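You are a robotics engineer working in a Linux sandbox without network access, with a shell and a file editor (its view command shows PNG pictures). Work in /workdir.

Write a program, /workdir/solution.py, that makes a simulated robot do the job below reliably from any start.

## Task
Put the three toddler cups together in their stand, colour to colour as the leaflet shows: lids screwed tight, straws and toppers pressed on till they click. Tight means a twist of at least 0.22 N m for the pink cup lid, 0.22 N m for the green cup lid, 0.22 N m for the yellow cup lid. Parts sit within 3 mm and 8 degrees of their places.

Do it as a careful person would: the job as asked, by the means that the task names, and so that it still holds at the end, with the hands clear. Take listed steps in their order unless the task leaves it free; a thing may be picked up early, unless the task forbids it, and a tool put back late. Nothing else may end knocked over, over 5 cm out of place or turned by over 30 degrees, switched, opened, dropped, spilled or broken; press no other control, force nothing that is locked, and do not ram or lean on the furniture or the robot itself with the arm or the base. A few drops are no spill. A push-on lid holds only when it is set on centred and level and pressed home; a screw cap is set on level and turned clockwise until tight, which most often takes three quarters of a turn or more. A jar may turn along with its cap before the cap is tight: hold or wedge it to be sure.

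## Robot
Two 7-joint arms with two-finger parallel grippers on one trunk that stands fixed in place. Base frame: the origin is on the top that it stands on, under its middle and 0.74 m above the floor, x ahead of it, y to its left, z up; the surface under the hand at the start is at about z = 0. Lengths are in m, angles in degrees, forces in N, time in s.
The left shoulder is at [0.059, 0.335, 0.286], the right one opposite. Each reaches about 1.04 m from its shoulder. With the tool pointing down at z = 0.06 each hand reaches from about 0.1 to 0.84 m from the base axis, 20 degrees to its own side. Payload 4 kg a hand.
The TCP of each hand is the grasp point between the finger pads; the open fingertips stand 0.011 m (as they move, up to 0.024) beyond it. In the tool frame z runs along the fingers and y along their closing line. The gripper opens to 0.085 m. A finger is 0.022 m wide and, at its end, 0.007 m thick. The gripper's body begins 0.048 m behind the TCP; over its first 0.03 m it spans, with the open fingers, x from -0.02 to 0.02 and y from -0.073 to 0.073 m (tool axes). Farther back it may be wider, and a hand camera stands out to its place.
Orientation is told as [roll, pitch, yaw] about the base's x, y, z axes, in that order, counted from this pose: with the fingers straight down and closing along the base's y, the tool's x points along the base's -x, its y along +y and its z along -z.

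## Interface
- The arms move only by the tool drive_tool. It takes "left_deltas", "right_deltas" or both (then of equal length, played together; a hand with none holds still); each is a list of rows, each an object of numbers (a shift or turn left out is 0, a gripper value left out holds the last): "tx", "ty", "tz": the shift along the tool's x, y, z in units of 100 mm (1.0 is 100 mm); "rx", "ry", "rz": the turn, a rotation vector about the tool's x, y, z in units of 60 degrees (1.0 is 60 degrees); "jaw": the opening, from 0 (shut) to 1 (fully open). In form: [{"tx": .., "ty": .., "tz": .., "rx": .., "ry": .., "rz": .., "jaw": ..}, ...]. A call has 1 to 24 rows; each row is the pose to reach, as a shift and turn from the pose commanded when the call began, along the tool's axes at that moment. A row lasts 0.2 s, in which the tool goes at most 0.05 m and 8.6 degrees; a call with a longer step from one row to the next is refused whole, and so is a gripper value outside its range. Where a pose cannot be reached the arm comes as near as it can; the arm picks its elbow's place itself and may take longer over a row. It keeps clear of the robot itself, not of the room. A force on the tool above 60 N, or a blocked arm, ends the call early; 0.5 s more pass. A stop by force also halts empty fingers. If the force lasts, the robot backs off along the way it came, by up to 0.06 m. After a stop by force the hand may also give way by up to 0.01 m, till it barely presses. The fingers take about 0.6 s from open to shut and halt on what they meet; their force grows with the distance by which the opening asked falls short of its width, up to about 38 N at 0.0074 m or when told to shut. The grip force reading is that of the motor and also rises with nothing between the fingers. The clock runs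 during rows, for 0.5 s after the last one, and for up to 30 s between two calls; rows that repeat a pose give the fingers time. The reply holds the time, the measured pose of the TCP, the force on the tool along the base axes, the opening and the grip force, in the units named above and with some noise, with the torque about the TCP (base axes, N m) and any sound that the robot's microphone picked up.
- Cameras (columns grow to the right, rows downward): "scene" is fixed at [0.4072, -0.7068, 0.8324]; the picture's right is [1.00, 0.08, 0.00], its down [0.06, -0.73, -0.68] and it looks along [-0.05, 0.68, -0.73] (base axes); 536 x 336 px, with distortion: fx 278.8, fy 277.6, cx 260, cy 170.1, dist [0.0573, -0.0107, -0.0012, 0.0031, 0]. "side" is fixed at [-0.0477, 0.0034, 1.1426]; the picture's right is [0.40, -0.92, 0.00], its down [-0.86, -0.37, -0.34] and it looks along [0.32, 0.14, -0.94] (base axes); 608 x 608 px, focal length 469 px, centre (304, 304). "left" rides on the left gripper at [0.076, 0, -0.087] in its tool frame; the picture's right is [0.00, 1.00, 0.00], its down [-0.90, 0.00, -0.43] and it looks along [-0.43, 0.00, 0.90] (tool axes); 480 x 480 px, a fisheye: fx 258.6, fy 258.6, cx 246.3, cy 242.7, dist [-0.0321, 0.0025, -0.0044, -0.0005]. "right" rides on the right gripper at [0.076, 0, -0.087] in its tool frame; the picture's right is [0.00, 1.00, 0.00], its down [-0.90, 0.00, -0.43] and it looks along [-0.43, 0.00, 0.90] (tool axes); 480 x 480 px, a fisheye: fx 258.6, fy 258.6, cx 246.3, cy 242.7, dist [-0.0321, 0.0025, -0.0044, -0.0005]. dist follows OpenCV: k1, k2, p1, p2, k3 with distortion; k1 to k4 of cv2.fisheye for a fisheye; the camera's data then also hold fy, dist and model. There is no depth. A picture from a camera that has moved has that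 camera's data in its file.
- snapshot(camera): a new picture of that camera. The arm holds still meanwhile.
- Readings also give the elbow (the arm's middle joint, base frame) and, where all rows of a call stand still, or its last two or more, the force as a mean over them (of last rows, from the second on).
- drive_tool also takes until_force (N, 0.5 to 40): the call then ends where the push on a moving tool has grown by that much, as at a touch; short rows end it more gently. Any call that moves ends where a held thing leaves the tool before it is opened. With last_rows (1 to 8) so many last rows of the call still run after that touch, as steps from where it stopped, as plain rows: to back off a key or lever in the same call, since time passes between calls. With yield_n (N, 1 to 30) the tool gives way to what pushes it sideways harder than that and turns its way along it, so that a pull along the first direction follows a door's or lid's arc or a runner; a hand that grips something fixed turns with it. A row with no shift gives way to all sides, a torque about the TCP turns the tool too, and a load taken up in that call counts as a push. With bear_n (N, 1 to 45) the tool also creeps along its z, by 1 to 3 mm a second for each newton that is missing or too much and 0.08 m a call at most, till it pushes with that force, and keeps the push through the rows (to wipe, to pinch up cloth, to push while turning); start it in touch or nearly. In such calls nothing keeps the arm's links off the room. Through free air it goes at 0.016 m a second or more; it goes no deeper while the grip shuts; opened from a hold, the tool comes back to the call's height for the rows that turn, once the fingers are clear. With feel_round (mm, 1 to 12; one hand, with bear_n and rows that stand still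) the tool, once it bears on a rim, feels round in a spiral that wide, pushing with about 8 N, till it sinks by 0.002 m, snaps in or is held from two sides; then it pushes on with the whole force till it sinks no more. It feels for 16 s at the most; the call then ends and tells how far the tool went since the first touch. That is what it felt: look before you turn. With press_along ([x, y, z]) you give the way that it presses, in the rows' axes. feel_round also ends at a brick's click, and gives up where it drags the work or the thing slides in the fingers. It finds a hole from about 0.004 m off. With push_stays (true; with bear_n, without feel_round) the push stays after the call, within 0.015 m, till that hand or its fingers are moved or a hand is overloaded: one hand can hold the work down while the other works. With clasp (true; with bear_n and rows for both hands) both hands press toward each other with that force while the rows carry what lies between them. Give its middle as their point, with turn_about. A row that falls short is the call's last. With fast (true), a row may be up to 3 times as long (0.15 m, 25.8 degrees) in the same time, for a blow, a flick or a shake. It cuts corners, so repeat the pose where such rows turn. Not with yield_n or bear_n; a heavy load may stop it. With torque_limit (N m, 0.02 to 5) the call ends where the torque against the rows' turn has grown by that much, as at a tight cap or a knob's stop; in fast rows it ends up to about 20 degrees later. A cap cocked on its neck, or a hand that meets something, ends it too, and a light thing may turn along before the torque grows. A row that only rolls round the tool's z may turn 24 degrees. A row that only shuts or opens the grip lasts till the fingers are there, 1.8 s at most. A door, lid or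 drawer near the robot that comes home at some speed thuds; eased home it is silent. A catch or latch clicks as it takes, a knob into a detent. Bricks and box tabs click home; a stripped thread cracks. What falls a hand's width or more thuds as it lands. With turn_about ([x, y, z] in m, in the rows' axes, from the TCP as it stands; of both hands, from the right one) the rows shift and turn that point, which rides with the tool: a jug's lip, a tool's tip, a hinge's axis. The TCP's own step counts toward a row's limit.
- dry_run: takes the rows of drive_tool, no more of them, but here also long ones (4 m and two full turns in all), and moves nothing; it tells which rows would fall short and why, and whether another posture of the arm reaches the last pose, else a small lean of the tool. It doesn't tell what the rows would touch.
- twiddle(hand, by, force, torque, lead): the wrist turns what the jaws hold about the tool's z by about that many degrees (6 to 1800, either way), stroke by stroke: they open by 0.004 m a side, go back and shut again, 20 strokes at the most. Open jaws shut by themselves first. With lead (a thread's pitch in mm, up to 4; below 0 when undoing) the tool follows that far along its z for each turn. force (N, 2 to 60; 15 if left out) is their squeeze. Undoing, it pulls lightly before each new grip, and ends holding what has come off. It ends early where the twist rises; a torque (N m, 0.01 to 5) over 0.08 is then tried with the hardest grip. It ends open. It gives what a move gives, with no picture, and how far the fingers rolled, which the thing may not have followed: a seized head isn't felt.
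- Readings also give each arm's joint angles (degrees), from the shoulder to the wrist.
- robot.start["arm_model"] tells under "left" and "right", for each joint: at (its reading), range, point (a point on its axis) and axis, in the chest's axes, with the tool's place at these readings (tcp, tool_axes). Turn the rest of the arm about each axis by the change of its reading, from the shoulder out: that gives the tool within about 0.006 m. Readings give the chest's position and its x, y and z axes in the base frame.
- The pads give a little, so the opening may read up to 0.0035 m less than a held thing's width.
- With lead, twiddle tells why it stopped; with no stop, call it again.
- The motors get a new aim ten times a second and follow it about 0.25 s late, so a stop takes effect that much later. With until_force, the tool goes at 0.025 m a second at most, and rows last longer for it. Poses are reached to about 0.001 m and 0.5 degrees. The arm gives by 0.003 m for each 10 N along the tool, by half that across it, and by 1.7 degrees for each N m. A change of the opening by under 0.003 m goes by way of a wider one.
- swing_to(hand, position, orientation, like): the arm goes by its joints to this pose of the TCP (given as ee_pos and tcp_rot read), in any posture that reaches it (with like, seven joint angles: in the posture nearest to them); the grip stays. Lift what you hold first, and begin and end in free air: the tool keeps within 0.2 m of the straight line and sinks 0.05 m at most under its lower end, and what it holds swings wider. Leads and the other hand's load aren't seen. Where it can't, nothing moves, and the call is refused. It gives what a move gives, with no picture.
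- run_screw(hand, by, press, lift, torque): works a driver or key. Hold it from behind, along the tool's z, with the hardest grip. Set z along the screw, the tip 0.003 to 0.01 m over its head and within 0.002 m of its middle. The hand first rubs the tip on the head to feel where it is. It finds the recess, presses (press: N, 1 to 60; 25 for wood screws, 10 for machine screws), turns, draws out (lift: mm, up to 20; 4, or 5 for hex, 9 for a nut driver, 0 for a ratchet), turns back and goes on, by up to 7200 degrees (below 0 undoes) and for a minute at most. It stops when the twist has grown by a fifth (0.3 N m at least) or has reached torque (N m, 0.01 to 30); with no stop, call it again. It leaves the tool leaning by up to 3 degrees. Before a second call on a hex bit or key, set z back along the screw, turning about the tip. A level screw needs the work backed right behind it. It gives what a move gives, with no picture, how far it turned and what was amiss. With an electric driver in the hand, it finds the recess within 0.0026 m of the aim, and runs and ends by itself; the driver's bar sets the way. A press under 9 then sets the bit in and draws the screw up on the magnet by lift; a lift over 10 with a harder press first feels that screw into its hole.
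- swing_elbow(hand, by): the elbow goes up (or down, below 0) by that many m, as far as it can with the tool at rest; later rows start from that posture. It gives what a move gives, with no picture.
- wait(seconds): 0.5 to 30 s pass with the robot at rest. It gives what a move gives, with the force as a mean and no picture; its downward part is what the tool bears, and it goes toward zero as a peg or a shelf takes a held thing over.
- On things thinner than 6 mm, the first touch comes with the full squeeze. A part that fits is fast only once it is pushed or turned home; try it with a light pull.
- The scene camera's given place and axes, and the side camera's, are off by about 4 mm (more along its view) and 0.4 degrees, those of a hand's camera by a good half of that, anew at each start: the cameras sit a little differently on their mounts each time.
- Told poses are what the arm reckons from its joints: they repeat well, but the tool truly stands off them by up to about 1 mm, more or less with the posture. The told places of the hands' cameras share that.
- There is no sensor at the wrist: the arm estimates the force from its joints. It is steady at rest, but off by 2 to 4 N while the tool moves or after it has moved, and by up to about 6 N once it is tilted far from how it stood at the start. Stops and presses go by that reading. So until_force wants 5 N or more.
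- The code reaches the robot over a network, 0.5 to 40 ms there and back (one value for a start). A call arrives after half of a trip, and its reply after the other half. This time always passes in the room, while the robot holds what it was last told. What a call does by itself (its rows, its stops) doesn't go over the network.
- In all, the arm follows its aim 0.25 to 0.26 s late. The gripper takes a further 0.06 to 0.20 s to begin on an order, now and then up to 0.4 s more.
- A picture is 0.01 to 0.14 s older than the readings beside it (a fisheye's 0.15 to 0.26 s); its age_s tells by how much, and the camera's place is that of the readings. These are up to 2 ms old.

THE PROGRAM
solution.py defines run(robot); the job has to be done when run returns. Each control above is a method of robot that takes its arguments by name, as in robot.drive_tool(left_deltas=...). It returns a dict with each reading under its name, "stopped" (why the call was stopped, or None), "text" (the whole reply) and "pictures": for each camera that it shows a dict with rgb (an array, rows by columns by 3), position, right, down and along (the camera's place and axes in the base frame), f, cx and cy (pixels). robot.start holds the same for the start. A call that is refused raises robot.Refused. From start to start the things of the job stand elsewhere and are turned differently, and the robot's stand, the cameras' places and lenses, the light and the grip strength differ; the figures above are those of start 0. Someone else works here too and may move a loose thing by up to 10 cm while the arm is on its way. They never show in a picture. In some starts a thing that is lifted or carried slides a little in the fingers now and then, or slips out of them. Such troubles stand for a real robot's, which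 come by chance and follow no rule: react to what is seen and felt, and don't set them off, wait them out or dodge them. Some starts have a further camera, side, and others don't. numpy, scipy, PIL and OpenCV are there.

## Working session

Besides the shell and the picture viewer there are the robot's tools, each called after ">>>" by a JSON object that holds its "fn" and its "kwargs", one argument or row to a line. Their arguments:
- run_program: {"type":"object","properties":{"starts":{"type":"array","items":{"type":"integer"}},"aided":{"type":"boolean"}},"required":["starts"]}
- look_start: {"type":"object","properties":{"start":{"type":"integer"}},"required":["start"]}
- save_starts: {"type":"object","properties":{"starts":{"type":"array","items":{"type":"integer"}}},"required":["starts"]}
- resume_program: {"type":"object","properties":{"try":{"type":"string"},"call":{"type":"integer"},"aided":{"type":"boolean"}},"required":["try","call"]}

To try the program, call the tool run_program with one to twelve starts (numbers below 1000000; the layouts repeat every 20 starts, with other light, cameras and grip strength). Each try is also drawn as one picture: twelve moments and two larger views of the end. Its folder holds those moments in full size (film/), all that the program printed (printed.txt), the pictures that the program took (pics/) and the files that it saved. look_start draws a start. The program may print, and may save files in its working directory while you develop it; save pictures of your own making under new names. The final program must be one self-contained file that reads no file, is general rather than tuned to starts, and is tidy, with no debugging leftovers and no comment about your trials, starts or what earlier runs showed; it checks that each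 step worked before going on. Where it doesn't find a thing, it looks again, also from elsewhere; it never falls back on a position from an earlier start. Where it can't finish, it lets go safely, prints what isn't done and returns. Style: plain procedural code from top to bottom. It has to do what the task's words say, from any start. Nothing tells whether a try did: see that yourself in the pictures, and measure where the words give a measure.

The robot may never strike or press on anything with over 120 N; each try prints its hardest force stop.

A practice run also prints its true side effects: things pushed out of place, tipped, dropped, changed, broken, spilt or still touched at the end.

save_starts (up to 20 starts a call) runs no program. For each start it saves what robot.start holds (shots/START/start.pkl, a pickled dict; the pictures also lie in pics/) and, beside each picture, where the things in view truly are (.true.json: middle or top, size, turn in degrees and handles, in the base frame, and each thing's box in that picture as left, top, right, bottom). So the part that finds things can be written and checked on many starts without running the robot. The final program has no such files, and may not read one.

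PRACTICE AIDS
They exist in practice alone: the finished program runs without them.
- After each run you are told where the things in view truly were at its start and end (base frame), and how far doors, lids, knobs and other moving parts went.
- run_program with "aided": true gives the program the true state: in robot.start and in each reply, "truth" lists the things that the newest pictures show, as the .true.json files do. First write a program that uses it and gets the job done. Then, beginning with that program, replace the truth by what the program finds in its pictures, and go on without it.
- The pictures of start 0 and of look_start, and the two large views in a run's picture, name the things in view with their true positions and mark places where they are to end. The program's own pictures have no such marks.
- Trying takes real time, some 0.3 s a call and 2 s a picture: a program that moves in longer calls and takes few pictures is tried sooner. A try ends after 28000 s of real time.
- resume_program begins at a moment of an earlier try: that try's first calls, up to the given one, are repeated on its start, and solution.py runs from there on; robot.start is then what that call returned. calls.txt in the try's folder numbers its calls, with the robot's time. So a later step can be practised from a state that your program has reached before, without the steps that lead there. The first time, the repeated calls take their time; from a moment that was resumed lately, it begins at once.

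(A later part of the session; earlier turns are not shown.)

```bash
cd /workdir; cat src/h_move.py src/i_plan.py
```

```text
# ---------------------------------------------------------------- moving
# Whatever goes wrong on the way raises RuntimeError; the main loop recovers from it.

def take_note(sound):
    """A snap is the part in hand clicking home; a pop is the nearest straw springing out of its lid."""
    if sound == "snap" and world["current"]:
        world["current"]["clicked"] = True
    if sound == "pop":
        hands = np.array([tool_pose(hand)[0] for hand in HANDS])
        colour = min(COLOURS, key=lambda colour: norm(hands - ring_place(colour, SEATED["topper"])).min())
        part_of("straw", colour).update(clicked=False, done=False)


def command(name, **arguments):
    reply = getattr(world["robot"], name)(**arguments)
    if "left_ee_pos" in reply:
        world["readings"] = reply
    for sound in reply.get("heard", "").split(", "):
        take_note(sound)
    reason = reply.get("stopped") or ""
    if any(words in reason for words in ("left the tool", "blocked", "passed its limit")):
        raise RuntimeError(reason)
    return reply


def attempt(step, *arguments):
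    """Runs a step; tells what went wrong, and returns whether it worked."""
    try:
        step(*arguments)
    except (RuntimeError, world["robot"].Refused) as trouble:
        part = world["current"]
        print(f"{part['colour']} {part['kind']}:" if part else "Setback:", trouble)
        return False
    return True


def joints_of(hand):
    return np.array(world["readings"][hand + "_joint angles"])


def opening_of(hand):
    return world["readings"][hand + "_width"]


def look(hand):
    command("wait", seconds=.5)
    return make_view(hand, command("snapshot", camera=hand)["pictures"][hand], world["readings"])


def set_opening(hand, opening):
    command("drive_tool", **{hand + "_deltas": [{"jaw": float(min(1, opening / FULL_OPENING))}]})


def drive(hand, tcp, axes, step=.02, **options):
    """Moves the tool in a straight line, by this step a row."""
    start, start_axes = tool_pose(hand)
    shift, twist = (tcp - start) @ start_axes, Rotation.from_matrix(start_axes.T @ axes).as_rotvec(degrees=True)
    count = int(np.clip(np.ceil(max(norm(shift) / step, norm(twist) / 4)), 1, 24))
    whole = np.r_[shift / .1, twist / 60]
    rows = [dict(zip(("tx", "ty", "tz", "rx", "ry", "rz"), (whole * (k + 1) / count).tolist())) for k in range(count)]
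    return command("drive_tool", **{hand + "_deltas": rows}, **options)


def roll(hand, degrees, step, **options):
    """Turns the tool about its own axis, clockwise as seen from the wrist."""
    count = int(np.clip(np.ceil(abs(degrees) / step), 1, 24))
    rows = [{"rz": float(degrees / 60 * (k + 1) / count)} for k in range(count)]
    return command("drive_tool", **{hand + "_deltas": rows}, **options)


def rise(hand, by, step=.012, **options):
    tcp, axes = tool_pose(hand)
    return drive(hand, tcp + by * UP, axes, step, **options)


def is_near(hand, tcp, axes, metres, degrees):
    here, here_axes = tool_pose(hand)
    return norm(here - tcp) < metres and angle_between(here_axes.T, axes.T).max() < degrees


def align(hand, tcp, axes, tries=3):
    """Brings the tool exactly to a pose close by."""
    for _ in range(tries):
        if not is_near(hand, tcp, axes, .00025, .2):
            drive(hand, tcp, axes)


def is_loaded(hand):
    return any(part["holder"] == hand for part in world["parts"])


def hand_shape(hand):
    """The hand and what it holds, as spheres in tool axes."""
    loads = [load_spheres(part["kind"], part["in hand"]) for part in world["parts"] if part["holder"] == hand]
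    return np.concatenate([hand_spheres(opening_of(hand))] + loads)


def keeps_aloft(hand, tcp, axes, way):
    """Whether the hand stays high, and a load over the table, except close by the ends of a way."""
    points, ends = carried(way["spheres"], tcp, axes), way["ends"]
    climb = 2 * np.clip(norm((points[..., None, :, :] - ends)[..., :2]) - .03, 0, None)
    lowest = CRUISE + way["spheres"][:, 3]
    if is_loaded(hand):
        lowest = np.where(on_table(tcp, LEAFLET_HALF)[..., None], lowest, np.inf)
    return (points[..., 2] > np.minimum((ends[..., 2] + climb).min(-2) - .012, lowest)).all(-1) | way["low"]


def swing_is_clear(hand, start, end, offset, way):
    """Whether the arm can go from one posture to another; offset is the model's error at the first."""
    spheres, things, margin = way["spheres"], way["things"], way["margin"]
    share = np.linspace(0, 1, int(travel(start, end) / 1.5) + 4)[:, None]
    joints = start + share * (end - start)
    tcp, axes = forward(hand, joints)[2:]
    tcp = tcp + (1 - share) * offset
    bulge = norm(np.cross(tcp - tcp[0], unit(tcp[-1] - tcp[0]))).max()
    if bulge > .16 or tcp[:, 2].min() < tcp[[0, -1], 2].min() - .035 or not keeps_aloft(hand, tcp, axes, way).all():
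        return False
    strides = norm(np.diff(carried(spheres[-1:], tcp, axes)[:, 0], axis=0)) + norm(np.diff(tcp, axis=0))
    gone = np.r_[0, np.cumsum(strides)] / 2
    for room, enough in ((hand_clearance(spheres, tcp, axes, things), margin),
                         (arm_clearance(hand, joints, things), .005)):
        needed = np.minimum(room[0] + 7 * margin * gone, room[-1] + 7 * margin * (gone[-1] - gone)) - .002
        if (room < np.minimum(needed, enough)).any():
            return False
    return True


def nearest_posture(hand, tcp, axes, like):
    """The easiest posture for a pose, coming from another; and its cost, infinite if there is none."""
    options = postures(hand, tcp, axes)
    cost = np.nan_to_num(strain(options) + travel(options, like), nan=np.inf, posinf=np.inf)
    best = cost.argmin(-1)[..., None]
    return np.take_along_axis(options, best[..., None], -2)[..., 0, :], cost.min(-1)


def waypoints(hand, start, goal, way, count):
    """Roomy postures above and round the two ends of a way, and between them."""
    groups = [start + rng.uniform(-.1, 1.1, (8 * count, 1)) * (goal - start) + rng.normal(0, 20, (8 * count, 7))]
    for end in (start, goal):
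        tcp, axes = forward(hand, end)[2:]
        shifts = rng.normal(0, .04, (4 * count, 3)) + rng.uniform(0, .2, (4 * count, 1)) * (UP - axes[:, 2]) / 2
        turns = rng.normal(0, 10, (4 * count, 3))
        shifts[:4], turns[:4] = np.outer([.03, .07, .12, .2], UP), 0
        axes = Rotation.from_rotvec(turns, degrees=True).as_matrix() @ axes
        groups.append(nearest_posture(hand, tcp + shifts, axes, end)[0])
    stops = []
    for group, margins, most in zip(groups, (2, 1, 1), (count, count // 3, count // 3)):
        group = group[np.isfinite(strain(group))]
        group = group[keeps_aloft(hand, *forward(hand, group)[2:], way)][:3 * most]
        if len(group):
            roomy = hand_clearance(way["spheres"], *forward(hand, group)[2:], way["things"]) > margins * way["margin"]
            stops += list(group[roomy & (arm_clearance(hand, group, way["things"]) > .005)][:most])
    return stops


def route(hand, goal, margin, count, low, direct):
    """Postures to swing through, one after another, from here to the goal; or None."""
    start, spheres = joints_of(hand), hand_shape(hand)
    ends = np.array([carried(spheres, *pose) for pose in (tool_pose(hand), forward(hand, goal)[2:])])
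    way = {"spheres": spheres, "things": obstacles(hand), "margin": margin, "ends": ends, "low": low}
    offset = tool_pose(hand)[0] - forward(hand, start)[2]
    if direct and swing_is_clear(hand, start, goal, offset, way):
        return [goal]
    nodes = np.array([start, goal] + waypoints(hand, start, goal, way, count))
    heights = forward(hand, nodes)[2][:, 2]
    cost = travel(nodes[:, None], nodes[None]) + 15
    cost += 500 * is_loaded(hand) * np.clip(heights - max(heights[1], .18), 0, None)   # a load is carried low
    cost[0, 1] = np.inf
    clear = set()
    for _ in range(15 * count):
        before = dijkstra(cost, indices=0, return_predecessors=True)[1]
        path = [1]
        while path[0] > 0:
            path.insert(0, before[path[0]])
        if path[0] < 0:
            return None
        for a, b in zip(path, path[1:]):
            if (a, b) in clear or swing_is_clear(hand, nodes[a], nodes[b], offset * (a == 0), way):
                clear.add((a, b))
            else:
                cost[a, b] = cost[b, a] = np.inf
                break
        else:
            return list(nodes[path[1:]])
    return None


def go(hand, tcp, axes, like=None):
    """Swings the arm to a pose in free air, along a clear way."""
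    goal, cost = nearest_posture(hand, tcp, axes, joints_of(hand) if like is None else like)
    if not np.isfinite(cost):
        raise RuntimeError("a pose is out of reach")
    if travel(goal, joints_of(hand)) < 10 and is_near(hand, tcp, axes, .002, 2):
        return
    if hand_clearance(hand_shape(hand), tcp, axes, obstacles(hand)) < -.001:
        raise RuntimeError("there is no room for the hand")
    direct = True
    for margin, count, low in ((.02, 40, False), (.012, 60, False), (.012, 60, True), (.008, 90, True),
                               (.006, 90, True)):
        path = route(hand, goal, margin, count, low, direct)
        try:
            for joints in path or ():
                position, turned = forward(hand, joints)[2:]
                orientation = Rotation.from_matrix(turned @ FINGERS_DOWN).as_euler("xyz", degrees=True)
                command("swing_to", hand=hand, position=position.tolist(), orientation=orientation.tolist(),
                        like=joints.tolist())
        except world["robot"].Refused:
            direct, path = False, None
        if path:
            return
    raise RuntimeError("there is no clear way for the arm")


def parked(hand):
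    """The pose and posture in which an arm waits."""
    tcp, axes = np.array([.29, .5 if hand == "left" else -.42, .34]), leaning(0, 0)
    return tcp, axes, postures(hand, tcp, axes)[0]


def park(hand):
    go(hand, *parked(hand))


def ready(hand, opening):
    """Gets the other arm out of the way, and opens this hand where there is room for that."""
    park(other(hand))
    if abs(opening_of(hand) - opening) > .003:
        room = hand_clearance(hand_spheres(opening), *tool_pose(hand), obstacles(hand))
        if opening > opening_of(hand) and room < 0:
            park(hand)
        set_opening(hand, opening)
# ---------------------------------------------------------------- choosing grips and viewpoints

def grips_of(kind, holds=None):
    """Ways to hold a part: its pose in tool axes, its width there, the hand's lean and a cost."""
    grips = []
    for low, high, width, cost in holds or HOLDS[kind]:
        tip = fingertip(width)
        corners = np.array([(x, 0, tip - z) for x in (-PAD_HALF, PAD_HALF) for z in (0, .02)])
        for lean in np.arange(-135, 136, 15):
            axis = np.array([np.sin(np.radians(lean)), 0, -np.cos(np.radians(lean))])
            blind = 20 * (kind == "seal" and 0 < lean < 75)   # its disc would hide its tube from the camera
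            for aside, depth in ((0, .007), (-.006, .004), (.006, .004)) if lean else ((0, .007),):
                anchor = np.array([aside, 0, tip - depth])
                for extra in (0, .005):
                    foot = anchor - axis * (low + extra + ((anchor - corners) @ axis).max())
                    line = foot + np.arange(low, high, .001)[:, None] * axis
                    bite = np.sum((np.abs(line[:, 0]) < PAD_HALF - .0005) & (line[:, 2] < tip - .0005))
                    ball = foot + .026 * axis
                    if bite >= 7 and (kind != "topper" or abs(ball[0]) < .007 and ball[2] < tip - .004):
                        grips.append({"in hand": (foot, axis), "width": width, "lean": abs(lean),
                                      "cost": cost + blind + 2 * max(0, 14 - bite) + 1000 * (extra + abs(aside))})
    return grips


def spare_grips(kind):
    """Further ways to hold a part, from any side, that need not suit the stand."""
    grips = []
    for height, width in SPARE_HOLDS[kind]:
        for lean in np.arange(-180, 180, 15):
            axis = np.array([np.sin(np.radians(lean)), 0, -np.cos(np.radians(lean))])
            for depth, cost in ((.009, 5), (.004, 15)):
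                foot = np.array([0, 0, fingertip(width) - depth]) - height * axis
                grips.append({"in hand": (foot, axis), "width": width, "lean": abs(lean),
                              "cost": cost + 400 * abs(height - length_of(kind) / 2)})
    return grips


def tilt_cost(degrees):
    return .6 * degrees + .008 * degrees ** 2


def tool_on(pose, in_hand, closing):
    """The tool's pose when it holds a part at this pose, with its closing line as near to this as can be."""
    def frame(axis, line):
        line = unit(line - axis * (line @ axis)[..., None])
        return tool_axes(axis, line)

    axes = frame(pose[1], np.asarray(closing, float)) @ frame(in_hand[1], np.array([0, 1., 0])).T
    return pose[0] - axes @ in_hand[0], axes


def split_at(things, point):
    """Obstacles as two sets: what lies flat or stands right under a point, and the rest."""
    cylinders, boxes, spheres = things
    under = norm(cylinders[:, :2] - point[:2]) < .008
    flat = [box for box in boxes if box[0][2] + box[1][2] < RING_TOP]
    tall = [box for box in boxes if box[0][2] + box[1][2] >= RING_TOP]
    return (cylinders[under], flat, spheres[:0]), (cylinders[~under], tall, spheres)


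def crowding(spheres, tcp, axes, support, hazards):
    """A cost that grows as the hand nears a hazard, and is infinite where it touches anything."""
    points = carried(spheres, tcp, axes)
    room = distance(points, hazards) - spheres[:, 3]
    free = (room.min(-1) > 0) & ((distance(points, support) - spheres[:, 3]).min(-1) > 0)
    return np.where(free, 10 * (np.clip(1 - room / .012, 0, 1) ** 2).sum(-1), np.inf)


def stances(hand, kind, pose, grip, lift, things):
    """The ways for one hand to stand at a part with this grip, come up to it and lift it."""
    tcp, axes = tool_on(pose, grip["in hand"], circle(pose[1], 24))
    shut, sets = hand_spheres(grip["width"]), split_at(things, pose[0])
    usable = (axes[:, 2, 2] < -.1) & (hand_clearance(shut, tcp, axes, things) > 0)
    if not usable.any():
        return None
    tcp, axes, fingers = tcp[usable], axes[usable], axes[usable, :, 2]
    joints = postures(hand, np.array([tcp, tcp - STAND_OFF * fingers, tcp + lift * UP]), axes)
    cost = strain(joints).max(0) + tilt_cost(angle_between(fingers, -UP))[:, None]
    usable = np.isfinite(cost).any(1)
    if not usable.any():
        return None
    tcp, axes, fingers, cost, joints = tcp[usable], axes[usable], fingers[usable], cost[usable], joints[0, usable]
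    tight = np.max([crowding(shut, tcp + share * lift * UP, axes, *sets) for share in (0, .5, 1)], 0)
    openings = np.minimum(grip["width"] + np.array([.018, .009]), FULL_OPENING)
    wide = [extra + np.max([crowding(hand_spheres(opening), tcp, axes, *sets),
                            crowding(hand_spheres(opening), tcp - .3 * STAND_OFF * fingers, axes, *sets),
                            crowding(hand_spheres(max(opening, PEEP)), tcp - STAND_OFF * fingers, axes, *sets)], 0)
            for opening, extra in zip(openings, (0, 12))]
    cost = cost + np.maximum(tight, np.min(wide, 0))[:, None]
    i, k = np.nonzero(np.isfinite(cost))
    room = arm_clearance(hand, joints[i, k], things) if len(i) else np.zeros(0)
    i, k, room = i[room > 0], k[room > 0], room[room > 0]
    if not len(i):
        return None
    return {"closing": axes[i, :, 1], "joints": joints[i, k], "opening": openings[np.argmin(wide, 0)][i],
            "cost": cost[i, k] + 800 * np.clip(.04 - room, 0, 1)}


def stance_at(options, k):
    return {key: values[k] for key, values in options.items()}


def lift_for(part):
    """How far a loose part is lifted: clear of a ring that it is in, and little where it lies behind the leaflet."""
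    middle = middle_of(part["kind"], part["pose"])
    if any(norm((middle - ring_place(colour, 0))[:2]) < .025 for colour in COLOURS):
        return max(LIFT, HOVER[part["kind"]] - part["pose"][0][2])
    return LIFT if on_table(middle, LEAFLET_HALF + .03) else .015


def hover_of(part):
    """How far over its seat a part hangs before it goes in."""
    return HOVER[part["kind"]] - seat_of(part)[0][2]


def plan_carry(part, rest=None, known=None):
    """The best hand, grip and two stances for taking a part to its seat, or to a resting pose; or None."""
    kind, best, known = part["kind"], None, {} if known is None else known
    goal, lift = (rest, LIFT) if rest else (seat_of(part), hover_of(part))
    things = {hand: obstacles(hand, part_of(kind, part["colour"]), parked(other(hand))[2]) for hand in HANDS}

    def least_cost(grip):
        tilts = [abs(angle_between(pose[1], UP) - grip["lean"]) for pose in (part["pose"], goal)]
        return grip["cost"] + sum(map(tilt_cost, tilts))

    def stances_at(hand, pose, grip, up):
        key = hand, np.r_[np.ravel(pose), np.ravel(grip["in hand"])].tobytes()
        if key not in known:
            known[key] = stances(hand, kind, pose, grip, up, things[hand])
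        return known[key]

    for grip in sorted(grips_of(kind) + (spare_grips(kind) if rest else []), key=least_cost):
        if least_cost(grip) > (best["cost"] - 20 if best else 300):
            break
        body = solids(part_cylinders(kind, grip["in hand"]))
        if hand_clearance(hand_spheres(grip["width"] + .009), np.zeros(3), np.eye(3), body) < -.0005:
            continue
        for hand in HANDS:
            pick = stances_at(hand, part["pose"], grip, lift_for(part))
            put = pick and stances_at(hand, goal, grip, lift)
            if not put:
                continue
            way = travel(pick["joints"], joints_of(hand))
            beyond = max(0, -SIDE[hand] * part["pose"][0][1] - .15)
            cost = (pick["cost"] + .1 * way - 15 * (way < 25) + 400 * beyond)[:, None] + put["cost"] + grip["cost"]
            cost += .2 * travel(pick["joints"][:, None], put["joints"]) + 50 * part["failed with"].count(hand)
            i, j = np.unravel_index(cost.argmin(), cost.shape)
            if not best or cost[i, j] < best["cost"]:
                best = {"hand": hand, "grip": grip, "cost": cost[i, j],
                        "pick": stance_at(pick, i), "put": stance_at(put, j)}
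    return best


def resting_places(kind, tilts, point, count):
    """Poses on roomy, level places that both arms can work at, the nearest to a point first."""
    spots = level_grid(np.arange(.2, .47, .02), np.arange(-.4, .45, .02), .006).reshape(-1, 3)
    cylinders, boxes, spheres = obstacles()
    raised = [box for box in boxes if box[0][2] + box[1][2] > TRAY_FLOOR + .001]
    room = distance(spots, (cylinders, raised, spheres)) * (spots[:, 1] > world["corner"][1] + .1)
    cost = .3 * norm(spots - point) + .2 * np.abs(spots[:, 1]) - 3 * np.minimum(room, .09)
    chosen = []
    for k in np.argsort(cost):
        if room[k] > .045 and on_table(spots[k], LEAFLET_HALF) and all(norm(spots[k] - it) > .08 for it in chosen):
            chosen.append(spots[k])
    return [resting(kind, spot, tilt, azimuth) for spot in chosen[:count] for tilt in tilts
            for azimuth in range(0, 360, 45 if tilt else 360)]


def plan_relay(part):
    """A resting pose to which a part can be brought, and from which it can be taken for its seat; or None."""
    kind, known, options = part["kind"], {}, []
    for rest in resting_places(kind, RESTS[kind][:2], part["pose"][0], 4):
        first = plan_carry(part, rest, known)
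        second = first and plan_carry({**part, "pose": rest}, None, known)
        if second:
            options.append((first["cost"] + second["cost"], rest))
        if len(options) == 4 or second and is_upright(rest):
            break
    return min(options, key=lambda option: option[0])[1] if options else None


def pushes_for(part):
    """The free ways to push a part along: where the fingertips start, their stroke, and the room gained."""
    middle, skin = middle_of(part["kind"], part["pose"]), load_spheres(part["kind"], part["pose"])[:, :3]
    floor, around = floor_at(middle), obstacles(without=part)
    skin[:, 2] = np.maximum(skin[:, 2], floor + .007)
    tall, pushes = split_at(around, middle)[1], []
    for way in heading(np.arange(0, 360, 15)):
        room = distance(skin + np.arange(0, .065, .01)[:, None, None] * way, around).min(1)
        far = .01 * np.cumprod(room[1:] > min(room[0], .002)).sum()
        gain = min(distance(middle + far * way, tall), .08) - distance(middle, tall)
        if far > .015 and gain > 0 and on_table(middle + (far + .05) * way):
            aside = np.abs((skin - middle) @ np.cross(way, UP))
            back = ((middle - skin[aside < aside.min() + .014]) @ way).max() + .018
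            pushes += [(at_height(middle - back * way, floor + up), (far + .008) * way, gain) for up in (.009, .016)]
    return pushes


def plan_nudge(part):
    """A push with the shut fingertips that brings a hemmed-in part into more room; or None."""
    azimuth, tilt, spun = np.mgrid[0:360:20, 5:70:15, 0:360:45].reshape(3, -1)
    turns, shut, best = leaning(azimuth, tilt) @ spin(2, np.radians(spun)), hand_spheres(0), None
    for hand in HANDS:
        before, after = (obstacles(hand, without, parked(other(hand))[2]) for without in (None, part))
        for tip, stroke, gain in pushes_for(part):
            axes, cost = turns, tilt_cost(tilt) / 2 - 3000 * gain + 50 * part["failed with"].count(hand)
            for share, back in ((0, 0), (1, 0), (.33, 0), (.66, 0), (0, .3), (0, 1), (1, .5), (1, 1)):
                tcp = tip + share * stroke - (fingertip(0) + back * STAND_OFF) * axes[:, :, 2]
                if len(axes):
                    room = hand_clearance(shut, tcp, axes, after if share else before)
                    axes, cost = axes[room > .0005], (cost + 2000 * np.clip(.006 - room, 0, 1))[room > .0005]
            tcp = tip - fingertip(0) * axes[:, :, 2]
            joints = postures(hand, np.array([tcp, tcp - STAND_OFF * axes[:, :, 2], tcp + stroke]), axes)
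            cost = cost[:, None] + strain(joints).max(0)
            for i, k in zip(*np.unravel_index(np.argsort(cost, None)[:20], cost.shape)):
                if cost[i, k] < (best["cost"] if best else np.inf):
                    if arm_clearance(hand, joints[:, i, k], after).min() > .005:
                        best = {"hand": hand, "cost": cost[i, k], "tcp": tcp[i], "axes": axes[i], "stroke": stroke,
                                "joints": joints[0, i, k]}
    return best


def plan_put(part, goal, lift, like):
    """The stance for putting a held part down as it now sits in the fingers."""
    hand = part["holder"]
    put = stances(hand, part["kind"], goal, part, lift, obstacles(hand))
    if not put:
        raise RuntimeError("it sits badly in the fingers")
    return stance_at(put, (put["cost"] + .5 * travel(put["joints"], like)).argmin())


def viewpoint(hand, part, target, axes, like, aside=0., slant=0.):
    """Where the tool, turned this way, best stands for a close look at a point of a part; or None."""
    spheres, things, screens = hand_shape(hand), obstacles(hand), obstacles(hand, part)
    pitch, sideways, far = (grid.ravel() for grid in np.meshgrid(
        np.radians([-22, -12, 0, 10, 22, 32, 42]), [-.3, -.15, 0, .15, .3], np.arange(.14, .33, .02)))
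    rays = unit(np.stack([-np.sin(pitch), sideways, np.cos(pitch)], -1))
    tcp = target - (far[:, None] * rays + CAMERA) @ axes.T
    joints, effort = nearest_posture(hand, tcp, axes, like)
    cost = 600 * far + .3 * effort + 60 * np.abs(np.abs(sideways) - aside)
    cost += (.5 + slant / 20) * np.abs(angle_between(rays @ axes.T, -UP) - slant)
    cost += 1500 * np.clip(CRUISE + .01 - tcp[:, 2], 0, 1) * (not is_loaded(hand))
    own = np.zeros((0, 8)), [], spheres[spheres[:, 2] > -.05] + [0, 0, 0, .015]
    for k in np.argsort(cost):
        if (np.isfinite(cost[k]) and hand_clearance(spheres, tcp[k], axes, things) > .018
                and arm_clearance(hand, joints[k], things) > .005
                and in_sight(CAMERA, CAMERA + far[k] * rays[k], own, .01)
                and in_sight(tcp[k] + axes @ CAMERA, target, screens)):
            return tcp[k], axes, joints[k]
    return None
```

```bash
cd /workdir; cat src/j_sight.py; cat dev/fake.py dev/wrap.py dev/build.py dev/fakeall.sh
```

```text
# ---------------------------------------------------------------- looking closely

def part_of(kind, colour):
    return next(part for part in world["parts"] if (part["kind"], part["colour"]) == (kind, colour))


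def beneath(part):
    level = STEPS.index(part["kind"])
    return part_of(STEPS[level - 1], part["colour"]) if level else None


def loose_parts():
    return [part for part in world["parts"] if not part["seated"] and not part["holder"]]


def stack_of(colour):
    return [part for part in world["parts"] if part["seated"] and part["colour"] == colour]


def seat_of(part):
    """The pose in which a part is set into the stand."""
    below = beneath(part)
    place = below["pose"][0] if below else ring_place(part["colour"], 0)
    return at_height(place, LID_SET_ON if part["kind"] == "lid" else SEATED[part["kind"]]), UP


def held_pose(part, readings=None):
    tcp, axes = tool_pose(part["holder"], readings)
    return tcp + axes @ part["in hand"][0], axes @ part["in hand"][1]


def blanked(view, parts):
    """A view without the pixels that these parts cover."""
    clear = view["clear"].copy()
    for part in parts:
        pose = held_pose(part, view["readings"]) if part["holder"] else part["pose"]
        for low, high, radius in BULK[part["kind"]] if pose else ():
            rims = [pose[0] + z * pose[1] + (radius + .002) * circle(pose[1], 16) for z in (low, high)]
            pixels = project(view, np.concatenate(rims))
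            if np.abs(pixels).max() < 2000:
                cv2.fillConvexPoly(clear, cv2.convexHull(np.round(pixels).astype(np.int32)), 0)
    return {**view, "clear": clear}


def unscreened(views, part):
    """The views without the other parts that stand nearer to the camera than this one."""
    def reach(view, it):
        return norm(view["eye"] - middle_of(it["kind"], it["pose"]))

    def screens(view, it):
        below = it["seated"] and part["seated"] and it["colour"] == part["colour"]
        return it["holder"] or (it["pose"] is not None and not below and reach(view, it) < reach(view, part))

    return [blanked(view, [it for it in world["parts"] if it is not part and screens(view, it)]) for view in views]


def share_shown(kind, pose, view):
    return np.mean(sample(view["clear"], project(view, outline(kind, pose, view)[0])) > .5)


def has_gone(part, view):
    """Whether a view shows the place of a loose part well, and the part isn't there."""
    kind, pose = part["kind"], part["pose"]
    middle, (seen,), ways = middle_of(kind, pose), unscreened([view], part), slack(pose, .004, 5, .002)
    return (norm(middle - view["eye"]) < .32 and share_shown(kind, pose, seen) > .7
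            and in_sight(view["eye"], middle, obstacles(without=part))
            and search(kind, tint(part), pose, [seen], ways, 5, 100, hidden_up_to(kind, pose))[1] < FAINT_MATCH)


def refresh(view, point):
    """Looks for those loose parts round a point that aren't where they were; returns them."""
    gone = [part for part in loose_parts()
            if part["pose"] and norm((part["pose"][0] - point)[:2]) < .2 and has_gone(part, view)]
    places = [middle_of(part["kind"], part["pose"]) for part in gone]
    world["doubted"] += places
    for part in gone:
        part["pose"] = None
    for part, place in zip(gone, places):
        find_parts([blanked(view, world["parts"])], [part], place)
        world["unsure"] |= not part["pose"]
    return gone


def measure(part, views):
    """Refines a loose part's pose from close views; returns whether they show it there."""
    kind, views, above = part["kind"], unscreened(views, part), hidden_up_to(part["kind"], part["pose"])
    ways = freedoms(np.diag([.004, .004, .002]), 4 * np.array(across(part["pose"][1])))
    pose, part["score"] = close_fit(kind, tint(part), part["pose"], views, ways, above)
    level = resting(kind, middle_of(kind, pose), 0 if pose[1][2] > 0 else 180)
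    if kind != "seal" and angle_between(pose[1], level[1]) < 7 and abs(pose[0][2] - level[0][2]) < .003:
        pose = polish(kind, level, views, slack(level, .003))[0]
    if part["score"] > LEAST_MATCH:
        part["pose"] = pose
    return part["score"] > LEAST_MATCH


def inspect(part):
    """Finds a loose part anew in close views from several sides."""
    middle = middle_of(part["kind"], part["pose"])
    hand, views = "left" if middle[1] > 0 else "right", []
    ready(hand, FULL_OPENING)
    for azimuth, slant in ((0, 0), (70, 25), (-70, 25), (120, 25), (-120, 25)):
        axes = leaning(bearing(middle - shoulder(hand)) + azimuth, 0)
        spot = len(views) < 3 and viewpoint(hand, part, middle, axes, joints_of(hand), slant=slant)
        if spot and attempt(go, hand, *spot):
            views.append(look(hand))
    if not views:
        return
    measured = measure(part, views) and {"pose": part["pose"], "score": part["score"]}
    part.update(pose=None, score=0)
    find_parts([blanked(view, world["parts"]) for view in views], [part], middle)
    if measured and measured["score"] > part["score"] - .05:
        part.update(measured)
    if not part["pose"]:
        world["doubted"].append(middle)


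def measure_in_hand(part, view):
    """Corrects the pose of a held part where it has clearly slid or turned in the fingers."""
    kind, colour, pose = part["kind"], part["colour"], held_pose(part)
    if kind == "straw":   # too little of it shows between the fingers
        return
    seen = blanked(view, stack_of(colour))
    if kind == "seal" or share_shown(kind, pose, seen) < .8 * share_shown(kind, pose, view):
        seen, colour = view, None
    tcp, axes = tool_pose(part["holder"])
    x, y, z = axes.T
    falls = [axes @ (down * [1, 0, 1]) for down in (-UP @ axes, part["down"])]   # now, and when it was lifted
    middle, pads = middle_of(kind, pose), tcp + (fingertip(part["width"]) - .01) * z
    swivel = np.radians(4) * np.r_[np.cross(y, middle - pads), y]
    ways = np.r_[freedoms([.003 * falls[0], .0012 * falls[1], .0004 * x, .0004 * z, .0002 * y],
                          [(4 if kind == "topper" else .3) * np.cross(y, pose[1])]), [swivel]]
    steady, least = search(kind, colour, pose, [seen], freedoms(.0004 * axes.T, [.4 * y]), 3, 100)
    guesses = [pose] + [(pose[0] + .005 * fall, pose[1]) for fall in falls]
    if least < .4:
        guesses += [shifted_pose(pose, pads, np.r_[0, 0, 0, np.radians(degrees) * y]) for degrees in (-13, 13, -26, 26)]
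    found, score, guess = pose, -1, pose
    for k, start in enumerate(guesses):
        fitted, fitted_score = search(kind, colour, start, [seen], ways)
        if fitted_score > score + (.05 if k > 1 else 0):
            found, score, guess = fitted, fitted_score, start
    found = polish(kind, found, [seen], ways, guess)[0]
    gains = np.r_[evidence(kind, found, steady, seen), -evidence(kind, steady, found, seen)]
    if len(gains) > 20 and gains.mean() + score - least > .25 and score > LEAST_MATCH:
        part["in hand"] = (found[0] - tcp) @ axes, found[1] @ axes


def move_stand(stand):
    """Takes the stand, and all that it holds, to be at a new pose."""
    for part in world["parts"]:
        if part["seated"]:
            foot, axis = part["pose"]
            part["pose"] = in_base(stand, in_frame(world["stand"], foot)), turn(UP, stand[2] - world["stand"][2]) @ axis
    world["stand"] = stand


def measure_stand(views):
    """Refines the stand's pose from its dots; False if they aren't where they were."""
    sights = sight_dots([blanked(view, world["parts"]) for view in views], world["stand"])

    def misfit(x):
        places = dot_places(world["stand"] + x * [.001, .001, 1])
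        return np.concatenate([(project(view, places[k]) - pixel) / .3 for view, k, pixel in sights] + [x / [5, 5, 1]])

    if sights:
        change = least_squares(misfit, np.full(3, .1), diff_step=.05, loss="soft_l1").x
        move_stand(world["stand"] + change * [.001, .001, 1])
    return bool(sights)


def measure_stack(part, views):
    """Refines where a stack stands from one of its parts; False if that isn't seen there."""
    kind, views, ways = part["kind"], unscreened(views, part), slack(part["pose"], .002)
    (foot, _), score = close_fit(kind, tint(part), part["pose"], views, ways, SHOWS_FROM[kind])
    if score > LEAST_MATCH and kind not in CLICKING:
        for it in stack_of(part["colour"]):
            it["pose"] = at_height(foot, it["pose"][0][2]), UP
    return score > LEAST_MATCH - .1 * (kind in CLICKING)


def measure_seat(part, views):
    """Refines the place where a part is to go in; False if what takes it isn't seen."""
    found, below = measure_stand(views), beneath(part)
    if part["kind"] == "topper":
        found = measure_stack(beneath(below), views)
        below["pose"] = polish("straw", below["pose"], unscreened(views, below), slack(below["pose"], .001),
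                               above=SHOWS_FROM["straw"])[0]
    elif below:
        found = measure_stack(below, views)
    elif not found:
        ring, views = (ring_place(part["colour"], PLATE_TOP), UP), [blanked(view, world["parts"]) for view in views]
        found = search("ring", None, ring, views, slack(ring, .001), 4, 100)[1] > .7
    return found


def is_seen_seated(part, hand):
    """Looks, if need be from several sides, whether a part sits where it was put."""
    if part["kind"] not in CLICKING and measure_stack(part, [look(hand)]):
        return True
    top = part["pose"][0] + length_of(part["kind"]) * UP
    for azimuth in bearing(tool_pose(hand)[1][:, 1]) + np.array([90, 180, 0, -90]):
        spot = viewpoint(hand, part, top, leaning(azimuth, 0), joints_of(hand), slant=42)
        if spot:
            go(hand, *spot)
            if measure_stack(part, [look(hand)]):
                return True
    return False


def lid_offset(lid, views):
    """The height of a lid's rim and its tilt."""
    views, ways = unscreened(views, lid), all_ways(lid["pose"], .003, 3)
    foot, axis = close_fit("lid", lid["colour"], lid["pose"], views, ways, SHOWS_FROM["lid"])[0]
    return foot[2], angle_between(axis, UP)


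# ---------------------------------------------------------------- looking the table over

def look_round(hand, shift=(0, 0), azimuth=0.):
    """Views of this arm's side of the table from above."""
    ready(hand, FULL_OPENING)
    views = []
    for place in SURVEY[hand]:
        place = np.r_[np.add(place, shift), .27]
        while hand_clearance(hand_shape(hand), place, leaning(azimuth, 0), obstacles(hand)) < .02 and place[2] < .33:
            place[2] += .02
        if attempt(go, hand, place, leaning(azimuth, 0)):
            views.append(look(hand))
    return views


def calibrate_camera(hand, views):
    """Adds views of the stand from three sides, and finds the camera's mounting error."""
    park(other(hand))
    for _ in range(3):
        place, close = np.array([min(world["stand"][0], .33) - .03, world["stand"][1], .19]), []
        for azimuth in bearing(place - shoulder(hand)) + np.array([0, 115, -115]):
            if attempt(go, hand, place, leaning(azimuth, 0)):
                close.append(look(hand))
        if len(sight_dots(close, world["stand"])) >= 5:
            calibrate(hand, views + close)
            return
        views = []
        stand = find_stand(close or look_round(hand))
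        world["stand"] = world["stand"] if stand is None else stand
    raise RuntimeError("the stand's dots can't be seen")


def find_stray(part, views):
    """Looks for a part in and over the free seats for its kind, where a failed try may have left it."""
    kind, least = part["kind"], .5
    for twin in (part_of(kind, colour) for colour in COLOURS):
        if not twin["seated"] and (not beneath(twin) or beneath(twin)["seated"]):
            seat = seat_of(twin)
            showing = best_views(views, seat[0] + length_of(kind) * UP, obstacles(), 4)
            pose, score = free_fit(kind, tint(part), seat, showing, SHOWS_FROM[kind])
            if score > least and pose[0][2] > seat[0][2] - .004:
                part["pose"], part["score"], least = pose, score, score


def take_stock(views):
    """Finds the stand and the missing parts in views of the whole table, and checks doubtful finds."""
    stand = find_stand(views) if not measure_stand(views) else None
    if stand is not None:
        move_stand(stand)
        measure_stand(views)
    for part in loose_parts():
        if not part["pose"] and part["carried"]:
            find_stray(part, views)
    for _ in range(3):
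        missing = [part for part in loose_parts() if not part["pose"]]
        find_parts([blanked(view, world["parts"]) for view in views], missing)
        doubtful = [part for part in missing if part["pose"] and part["score"] < SURE_MATCH]
        for part in doubtful:
            inspect(part)
        if all(part["pose"] for part in doubtful):
            break


def survey():
    """Looks the whole table over again, each time from other places; after a setback, for all loose parts."""
    world["surveys"] += 1
    shift = .03 * heading(137. * world["surveys"])[:2] - [.02, 0]
    views = [view for hand in HANDS for view in look_round(hand, shift, 15. * (-1) ** world["surveys"])]
    for part in loose_parts() if world["unsure"] else ():
        part["pose"] = None
    world["unsure"] = False
    take_stock(views)


def get_bearings(start):
    """Learns the room, the cameras' errors and where everything lies."""
    for hand in HANDS:
        picture = start["pictures"][hand]
        world["gains"][hand] = white_balance(picture["rgb"]).astype(np.float32)
        world["lever"][hand] = camera_axes(picture) @ (np.array(picture["position"]) - start[hand + "_ee_pos"])
    for shift in ((0, 0), (-.04, .03), (-.02, -.04)):
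        views = {hand: look_round(hand, shift) for hand in HANDS}
        for hand in HANDS:
            gains = [white_balance(view["picture"]["rgb"]) for view in views[hand]]
            world["gains"][hand] = np.median(gains, 0).astype(np.float32)
            views[hand] = [make_view(hand, view["picture"], view["readings"]) for view in views[hand]]
        stand = find_stand(views["left"] + views["right"])
        if stand is not None:
            break
    else:
        raise RuntimeError("the stand can't be found")
    world["stand"] = stand
    find_room(views["left"] + views["right"])
    for hand in HANDS[::-1]:
        calibrate_camera(hand, views[hand])
    views = views["left"] + views["right"]
    for view in views:
        remount(view, world["mount"][view["hand"]])
    find_room(views)
    take_stock(views)
    del views
    if not all(part["pose"] for part in world["parts"]):
        survey()
"""kinematic fake: python3 dev/fake.py layout..."""
import sys,os,pickle,time,glob,builtins
src="\n\n\n".join(open(f).read().strip("\n") for f in sorted(glob.glob('/workdir/src/*.py')))+"\n"
PATCH='''
import pickle
class Fake:
    class Refused(Exception): pass
    def __init__(s,W):
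        s.W=W; s.t=0; s.j={h:parked(h)[2] for h in HANDS}; s.w={h:.085 for h in HANDS}; s.held={h:None for h in HANDS}; s.tq={h:0. for h in HANDS}
        s.true={(p["kind"],p["colour"]):p["pose"] for p in W["parts"]}; s.start=s.reply(); s.worst=(1,None); s.sw=0
    def reply(s,stopped=None,text=""):
        r={"time_s":s.t,"stopped":stopped,"text":text}
        for h in HANDS:
            tcp,ax=forward(h,s.j[h])[2:]
            r.update({h+"_ee_pos":tcp,h+"_tcp_rot":Rotation.from_matrix(ax@FINGERS_DOWN).as_euler("xyz",degrees=True),h+"_joint angles":s.j[h],h+"_width":s.w[h],h+"_grip_force":0,h+"_ft_force":[0,0,0],h+"_torque":[0,0,s.tq[h]]})
        return r
    def wait(s,seconds): s.t+=seconds; return s.reply()
    def snapshot(s,camera): return {**s.reply(),"pictures":{camera:{}}}
    def swing_to(s,hand,position,orientation,like):
        dt=np.abs(s.j[hand]-like).max()/19+.6; s.t+=dt; s.sw+=dt; s.j[hand]=np.array(like); s.follow(hand); return s.reply()
    def follow(s,h):
        if s.held[h]:
            k,(f,a)=s.held[h]; tcp,ax=forward(h,s.j[h])[2:]; s.true[k]=(tcp+ax@f,ax@a)
    def setpose(s,h,tcp,ax):
        q=postures(h,tcp,ax,elbows=s.j[h][2]*SIDE[h]+np.array([0,-3,3,-8,8,-20,20]))
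        c=np.nan_to_num(travel(q,s.j[h])+np.where(np.minimum(q-JOINT_LOW,JOINT_HIGH-q).min(-1)<0,1e3,0),nan=1e4); k=c.argmin()
        if c[k]>60: _say("!!! IK JUMP",h,c[k],s.j[h].round(),q[k].round())
        if c[k]<1e3: s.j[h]=q[k]
        s.follow(h)
    def drive_tool(s,**a):
        h="left" if "left_deltas" in a else "right"; rows=a[h+"_deltas"]; tcp,ax=forward(h,s.j[h])[2:]; prev=np.zeros(6); text=""
        assert 1<=len(rows)<=24
        s.t+=.5
        for r in rows:
            d=np.array([r.get(k,0) for k in ("tx","ty","tz","rx","ry","rz")])*[.1,.1,.1,60,60,60]; e=d-prev; prev=d
            if norm(e[:3])>.05 or norm(e[3:])>(24 if norm(e[:5])<1e-9 else 8.6): raise s.Refused("long row")
            s.t+=max(.2,norm(e[:3])/.025 if "until_force" in a else 0)
            s.setpose(h,tcp+ax@d[:3],ax@Rotation.from_rotvec(d[3:],degrees=True).as_matrix())
            if s.held[h] and s.held[other(h)] and d[5]: s.tq[h]+=.12*e[5]; s.tq[other(h)]-=.12*e[5]
            if "bear_n" in a and s.held[h] and d[5]:
                t,x=forward(h,s.j[h])[2:]; s.setpose(h,t-UP*.006*d[5]/620,x)
            if s.held[h] and "until_force" in a:
                (k,c),f=s.held[h][0],s.true[s.held[h][0]][0]; z=LID_SET_ON if k=="lid" else SEATED[k]
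                if norm((f-ring_place(c,0))[:2])<.01 and f[2]<=z and (ax@e[:3])[2]<0:
                    t,x=forward(h,s.j[h])[2:]; s.setpose(h,t+UP*(z-f[2]),x); return s.reply("changed by as much as was asked","heard: snap"*(k in CLICKING))
            if "jaw" in r:
                s.t+=.8; w=r["jaw"]*.085; t,x=forward(h,s.j[h])[2:]
                if w>s.w[h]: s.held[h]=None; s.tq={h:0. for h in HANDS}
                elif w==0:
                    for key,(f,axis) in s.true.items():
                        P=t+np.array([(u,0,fingertip(.03 if key[0] in ("seal","straw","topper") else .055)-v) for u in np.linspace(-.011,.011,12) for v in np.linspace(0.0005,.02,12)])@x.T-f
                        hh=P@axis; rr=norm(P-hh[:,None]*axis); R=radius_at(key[0],hh); ww=2*np.sqrt(np.where(R>rr,R*R-rr*rr,0)).max()
                        if ww>w: w=ww; s.held[h]=(key,((f-t)@x,axis@x))
                s.w[h]=w
        return s.reply()
def look(hand): command("wait",seconds=.5); command("snapshot",camera=hand); return {}
def refresh(v,p): return []
def measure(p,v): p["pose"]=world["fake"].true[p["kind"],p["colour"]]; p["score"]=1; return 1
def measure_in_hand(p,v): return 1
def measure_stand(v): return True
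def measure_stack(p,v): return True
def measure_seat(p,v): return True
def lid_offset(l,v): return (.101 if l["turned"] else .107),0
def blanked(v,p): return v
def find_parts(v,missing,near=None):
    for p in missing: p["pose"]=world["fake"].true[p["kind"],p["colour"]]
def take_stock(v):
    for p in loose_parts(): p["pose"]=world["fake"].true[p["kind"],p["colour"]]
def get_bearings(start):
    W=world["fake"].W
    world.update({k:W[k] for k in ("stand","corner","trays","leaflet")})
    for p,q in zip(world["parts"],W["parts"]): p["pose"]=q["pose"]
'''
for s in map(int,sys.argv[1:]):
    os.makedirs(f'/workdir/v/fake{s}',exist_ok=True); os.chdir(f'/workdir/v/fake{s}')
    for f in glob.glob('*'): os.remove(f)
    G={}; exec(compile(src+PATCH+"\nSTATE=''\nCALL0=0\nREFUSED_UNCOUNTED=0\n"+open('/workdir/dev/wrap.py').read(),'sol','exec'),G)
    W=pickle.load(open(f'/workdir/v/world{s}.pkl','rb'))
    G['world'].update(W)
    for p in W['parts']:
        if p['pose'][1][2]<-.9 or (s==6 and p['kind']=='straw'): p['pose']=G['resting'](p['kind'],G['middle_of'](p['kind'],p['pose']),0)
    G['world'].clear(); R=G['Fake'](W); G['world']['fake']=R; t0=time.time()
    print('--- layout',s,flush=True); G['_dump']=lambda tag: pickle.dump({k:v for k,v in G['world'].items() if k not in('robot','fake')},open(f"world_{G['DBG']['n']:04d}_{tag}.pkl",'wb'))
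    G['run'](R); print(f'    sim {R.t:.0f}s swing {R.sw:.0f}s calls {G["DBG"]["n"]} cpu {time.time()-t0:.0f}s',flush=True)


# ======================================================= DEV WRAPPER
import pickle, time, traceback, re, copy, base64, zlib, builtins
DBG = {"n": CALL0, "truth": {}, "calls": [], "log": None, "brief": []}
np.set_printoptions(precision=4, suppress=True, linewidth=200)
def _say(*a):
    if DBG["log"] is None: DBG["log"] = open("log.txt", "w")
    builtins.print(f"[{DBG['n']} {world['readings']['time_s']:.0f}s]", *a, file=DBG["log"], flush=True)
def print(*a):
    _say("PRINT", *a); builtins.print(f"[{DBG['n']} {world['readings']['time_s']:.0f}s]", " ".join(map(str, a))[:110])
_command = command
def command(name, **a):
    DBG["n"] += 1
    robot = world["robot"]; box = {}
    class Spy:
        Refused = robot.Refused
        def __getattr__(self, k):
            def f(**kw):
                try: box["r"] = getattr(robot, k)(**kw)
                except robot.Refused as e:
                    _say("REFUSED", k, str(e)[:200]); DBG["n"] -= REFUSED_UNCOUNTED; raise
                return box["r"]
            return f
    world["robot"] = Spy()
    try: return _command(name, **a)
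    finally:
        world["robot"] = robot
        r = box.get("r")
        if r:
            slim = {k: v for k, v in r.items() if k not in ("pictures",)}
            DBG["calls"].append((DBG["n"], name, a, slim))
            if name == "snapshot" and "rgb" in r["pictures"][a["camera"]]:
                with open(f"pic_{DBG['n']:04d}.pkl", "wb") as f:
                    pickle.dump((a["camera"], r["pictures"][a["camera"]], {k: v for k, v in world["readings"].items() if k != "pictures"}, r.get("truth")), f)
            if r.get("truth"): DBG["truth"] = r["truth"]
            heard = re.findall(r"heard[^\n]*", r["text"])
            h = a.get("hand") or ("left" if "left_deltas" in a else "right")
            opts = {k: v for k, v in a.items() if k in ("bear_n", "feel_round", "until_force", "torque_limit")}
            if r.get("stopped") or heard or "feel_round" in a:
                _say("  cmd", name, h, opts, "stopped:", r.get("stopped"), heard, "pos", r.get(h + "_ee_pos"), "F", r.get(h + "_ft_force"), r["text"][-400:].replace("\n", " ") if "feel_round" in a else "")
def _truth(part, pose):
    if pose is None: return ""
    names = {"boot": "boot", "cup": "toddler", "seal": "seal", "lid": "lid", "straw": "drinking", "topper": "topper"}
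    m = middle_of(part["kind"], pose)
    T = [t for t in DBG["truth"] if names[part["kind"]] in t["name"] and norm(np.array(t["centre"]) - m) < .04]
    if not T: return "no truth"
    t = min(T, key=lambda t: norm(np.array(t["centre"]) - m))
    return f"err {np.round((m - t['centre']) * 1000, 1)} tilt {angle_between(pose[1], UP):.1f}/{t['tilt']}"
def _wrap(name, before=None, after=None):
    f = globals()[name]
    def g(*a, **k):
        if before: before(*a, **k)
        t0 = time.process_time(); r = f(*a, **k)
        if after: DBG["cpu"] = time.process_time() - t0; after(r, *a, **k)
        return r
    globals()[name] = g
def _nm(p): return p["colour"] + " " + p["kind"]
def _dump(tag):
    w = {k: v for k, v in world.items() if k != "robot"}
    w["readings"] = {k: v for k, v in w["readings"].items() if k != "pictures"}
    pickle.dump(w, open(f"world_{DBG['n']:04d}_{tag}.pkl", "wb"))
_scores = [0]
_wrap("close_fit", after=lambda r, *a, **k: _scores.append(r[1]))
_wrap("fit", before=lambda p: (_dump("fit"), _say("=== FIT", _nm(p), "try", p["tries"], None if p["pose"] is None else (middle_of(p["kind"], p["pose"]), p["pose"][1]))))
_wrap("screw_on", before=lambda p: (_dump("screw"), _say("--- SCREW", _nm(p))))
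_wrap("put_in_stand", before=lambda p, s: _dump("put"))
_wrap("relay", before=lambda p: _say("--- RELAY", _nm(p)))
_wrap("inspect", before=lambda p: _say("--- INSPECT", _nm(p), p.get("score")), after=lambda r, p: _say("inspected", p.get("score"), p["pose"] and middle_of(p["kind"], p["pose"]), _truth(p, p["pose"])))
_wrap("set_aside", before=lambda p: _say("--- SET ASIDE", _nm(p)))
_wrap("survey", before=lambda: _say("--- SURVEY"))
_wrap("take_stock", after=lambda r, v: _say("stock", f"cpu {DBG['cpu']:.0f}", world["stand"], " ".join(f"{p['colour'][0]}{p['kind']}:" + ("MISSING" if p["pose"] is None else f"{p.get('score', 0):.2f}t{angle_between(p['pose'][1], UP):.0f}") for p in loose_parts())))
_wrap("calibrate", after=lambda r, h, v: _say("calibrate", h, world["mount"][h] * 1000, world["stand"]))
def _plan(r, p, *a, **k):
    if r: _say("plan", r["hand"], f"cost {r['cost']:.0f} lean {np.degrees(np.arctan2(r['grip']['in hand'][1][0], -r['grip']['in hand'][1][2])):.0f} w {r['grip']['width']} open {r['pick']['opening']:.3f}/{r['put']['opening']:.3f} cpu {DBG['cpu']:.1f}")
    else: _say("plan NONE", f"cpu {DBG['cpu']:.1f}")
_wrap("plan_carry", after=_plan)
_wrap("route", after=lambda r, h, g, m, *a: (r is None or len(r) > 1 or DBG["cpu"] > 3) and _say("route", h, m, a[1] and "LOW", r and len(r), f"cpu {DBG['cpu']:.1f}"))
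_wrap("measure", after=lambda r, p, v: _say("measure", len(v), f"score {p.get('score', 1):.2f}", middle_of(p["kind"], p["pose"]), _truth(p, p["pose"])))
_wrap("refresh", after=lambda r, v, pt: r and _say("GONE", [(_nm(p), p["pose"] and middle_of(p["kind"], p["pose"])) for p in r]))
_wrap("measure_in_hand", before=lambda p, v: DBG.update(was=p["in hand"]), after=lambda r, p, v: _say("in hand", f"w {opening_of(p['holder']):.4f}", "CHANGED" if DBG["was"] is not p["in hand"] else "", np.round(1000 * (p["in hand"][0] - DBG["was"][0]), 1), f"{angle_between(p['in hand'][1], DBG['was'][1]):.1f}", _truth(p, held_pose(p))))
_wrap("measure_stack", after=lambda r, p, v: _say("stack", _nm(p), r, f"score {_scores[-1]:.2f}", p["pose"][0], "off ring", np.round(1000 * (p["pose"][0] - ring_place(p["colour"], 0))[:2], 1), _truth(p, p["pose"])))
_wrap("measure_seat", after=lambda r, p, v: _say("seat", r, seat_of(p)[0], _truth(beneath(p), beneath(p)["pose"]) if beneath(p) else ""))
_wrap("lid_offset", after=lambda r, p, v: _say("lid offset", f"{r[0]:.4f} tilt {r[1]:.1f}", _truth(p, (at_height(p["pose"][0], r[0]), UP))))
_wrap("measure_stand", after=lambda r, v: _say("stand", r, world["stand"]))
_wrap("insert", after=lambda r, p, *a: _say("insert", r, "foot", held_pose(p)[0], "F", world["readings"][p["holder"] + "_ft_force"]))
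_wrap("set_opening", after=lambda r, h, o: o == 0 and _say("gripped", h, opening_of(h), world["readings"][h + "_grip_force"], "F", world["readings"][h + "_ft_force"]))
_wrap("plan_screwing", after=lambda r, l: _say("screw plan", r["hand"], f"cost {r['cost']:.0f} cpu {DBG['cpu']:.0f}", r["over"]["joints"].round(), r["beside"]["joints"].round()))
_wrap("tighten", after=lambda r, h: _say("tighten", r))
_wrap("roll", after=lambda r, h, d, s, **k: (k or s == 1) and _say("roll", h, round(d), k, "z", r[h + "_ee_pos"][2], "T", r[h + "_torque"][2], r[other(h) + "_torque"][2], "F", r[h + "_ft_force"], "j", np.round(r[h + "_joint angles"]).astype(int)))
_run = run
def run(robot):
    try:
        if STATE:
            def restore(start):
                w = pickle.loads(zlib.decompress(base64.b64decode(STATE))); w.pop("readings")
                fresh = world["parts"]
                for p, q in zip(fresh, w.pop("parts")):
                    p.update(q)
                    if not p["done"]: p.update({"tries": 0, "failed with": []})
                world.update(w); world["current"] = None
            globals()["get_bearings"] = restore
        _run(robot)
    except BaseException:
        builtins.print(traceback.format_exc()[-900:]); _say(traceback.format_exc())
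    finally:
        _dump("end"); _say("END", f"cpu {time.process_time():.0f}")
        pickle.dump(DBG["calls"], open("calls.pkl", "wb"))
"""build.py [final | debug [world.pkl]]"""
import sys,glob,base64,zlib,re
src="\n\n\n".join(open(f).read().strip("\n") for f in sorted(glob.glob('/workdir/src/*.py')))+"\n"
if sys.argv[1]=='debug':
    state,n='',0
    if len(sys.argv)>2:
        state=base64.b64encode(zlib.compress(open(sys.argv[2],'rb').read())).decode(); n=int(re.search(r'world_(\d+)',sys.argv[2]).group(1)); print('resume at call',n)
    src+=f"\nSTATE={state!r}\nCALL0={n}\nREFUSED_UNCOUNTED=0\n"+open('/workdir/dev/wrap.py').read()
open('/workdir/solution.py','w').write(src); compile(src,'solution.py','exec'); print(len(src.splitlines()),'lines')
#!/bin/bash
cd /workdir; export OMP_NUM_THREADS=1 OPENBLAS_NUM_THREADS=1
echo "$@" | tr ' ' '\n' | xargs -P2 -I{} sh -c 'timeout ${T:-240} python3 dev/fake.py {} > v/fake{}.txt 2>&1'
for s in "$@"; do cat v/fake$s.txt; grep -h "RELAY\|!!!\|route.*None" v/fake$s/log.txt | cut -c1-150 | head -8; done
```

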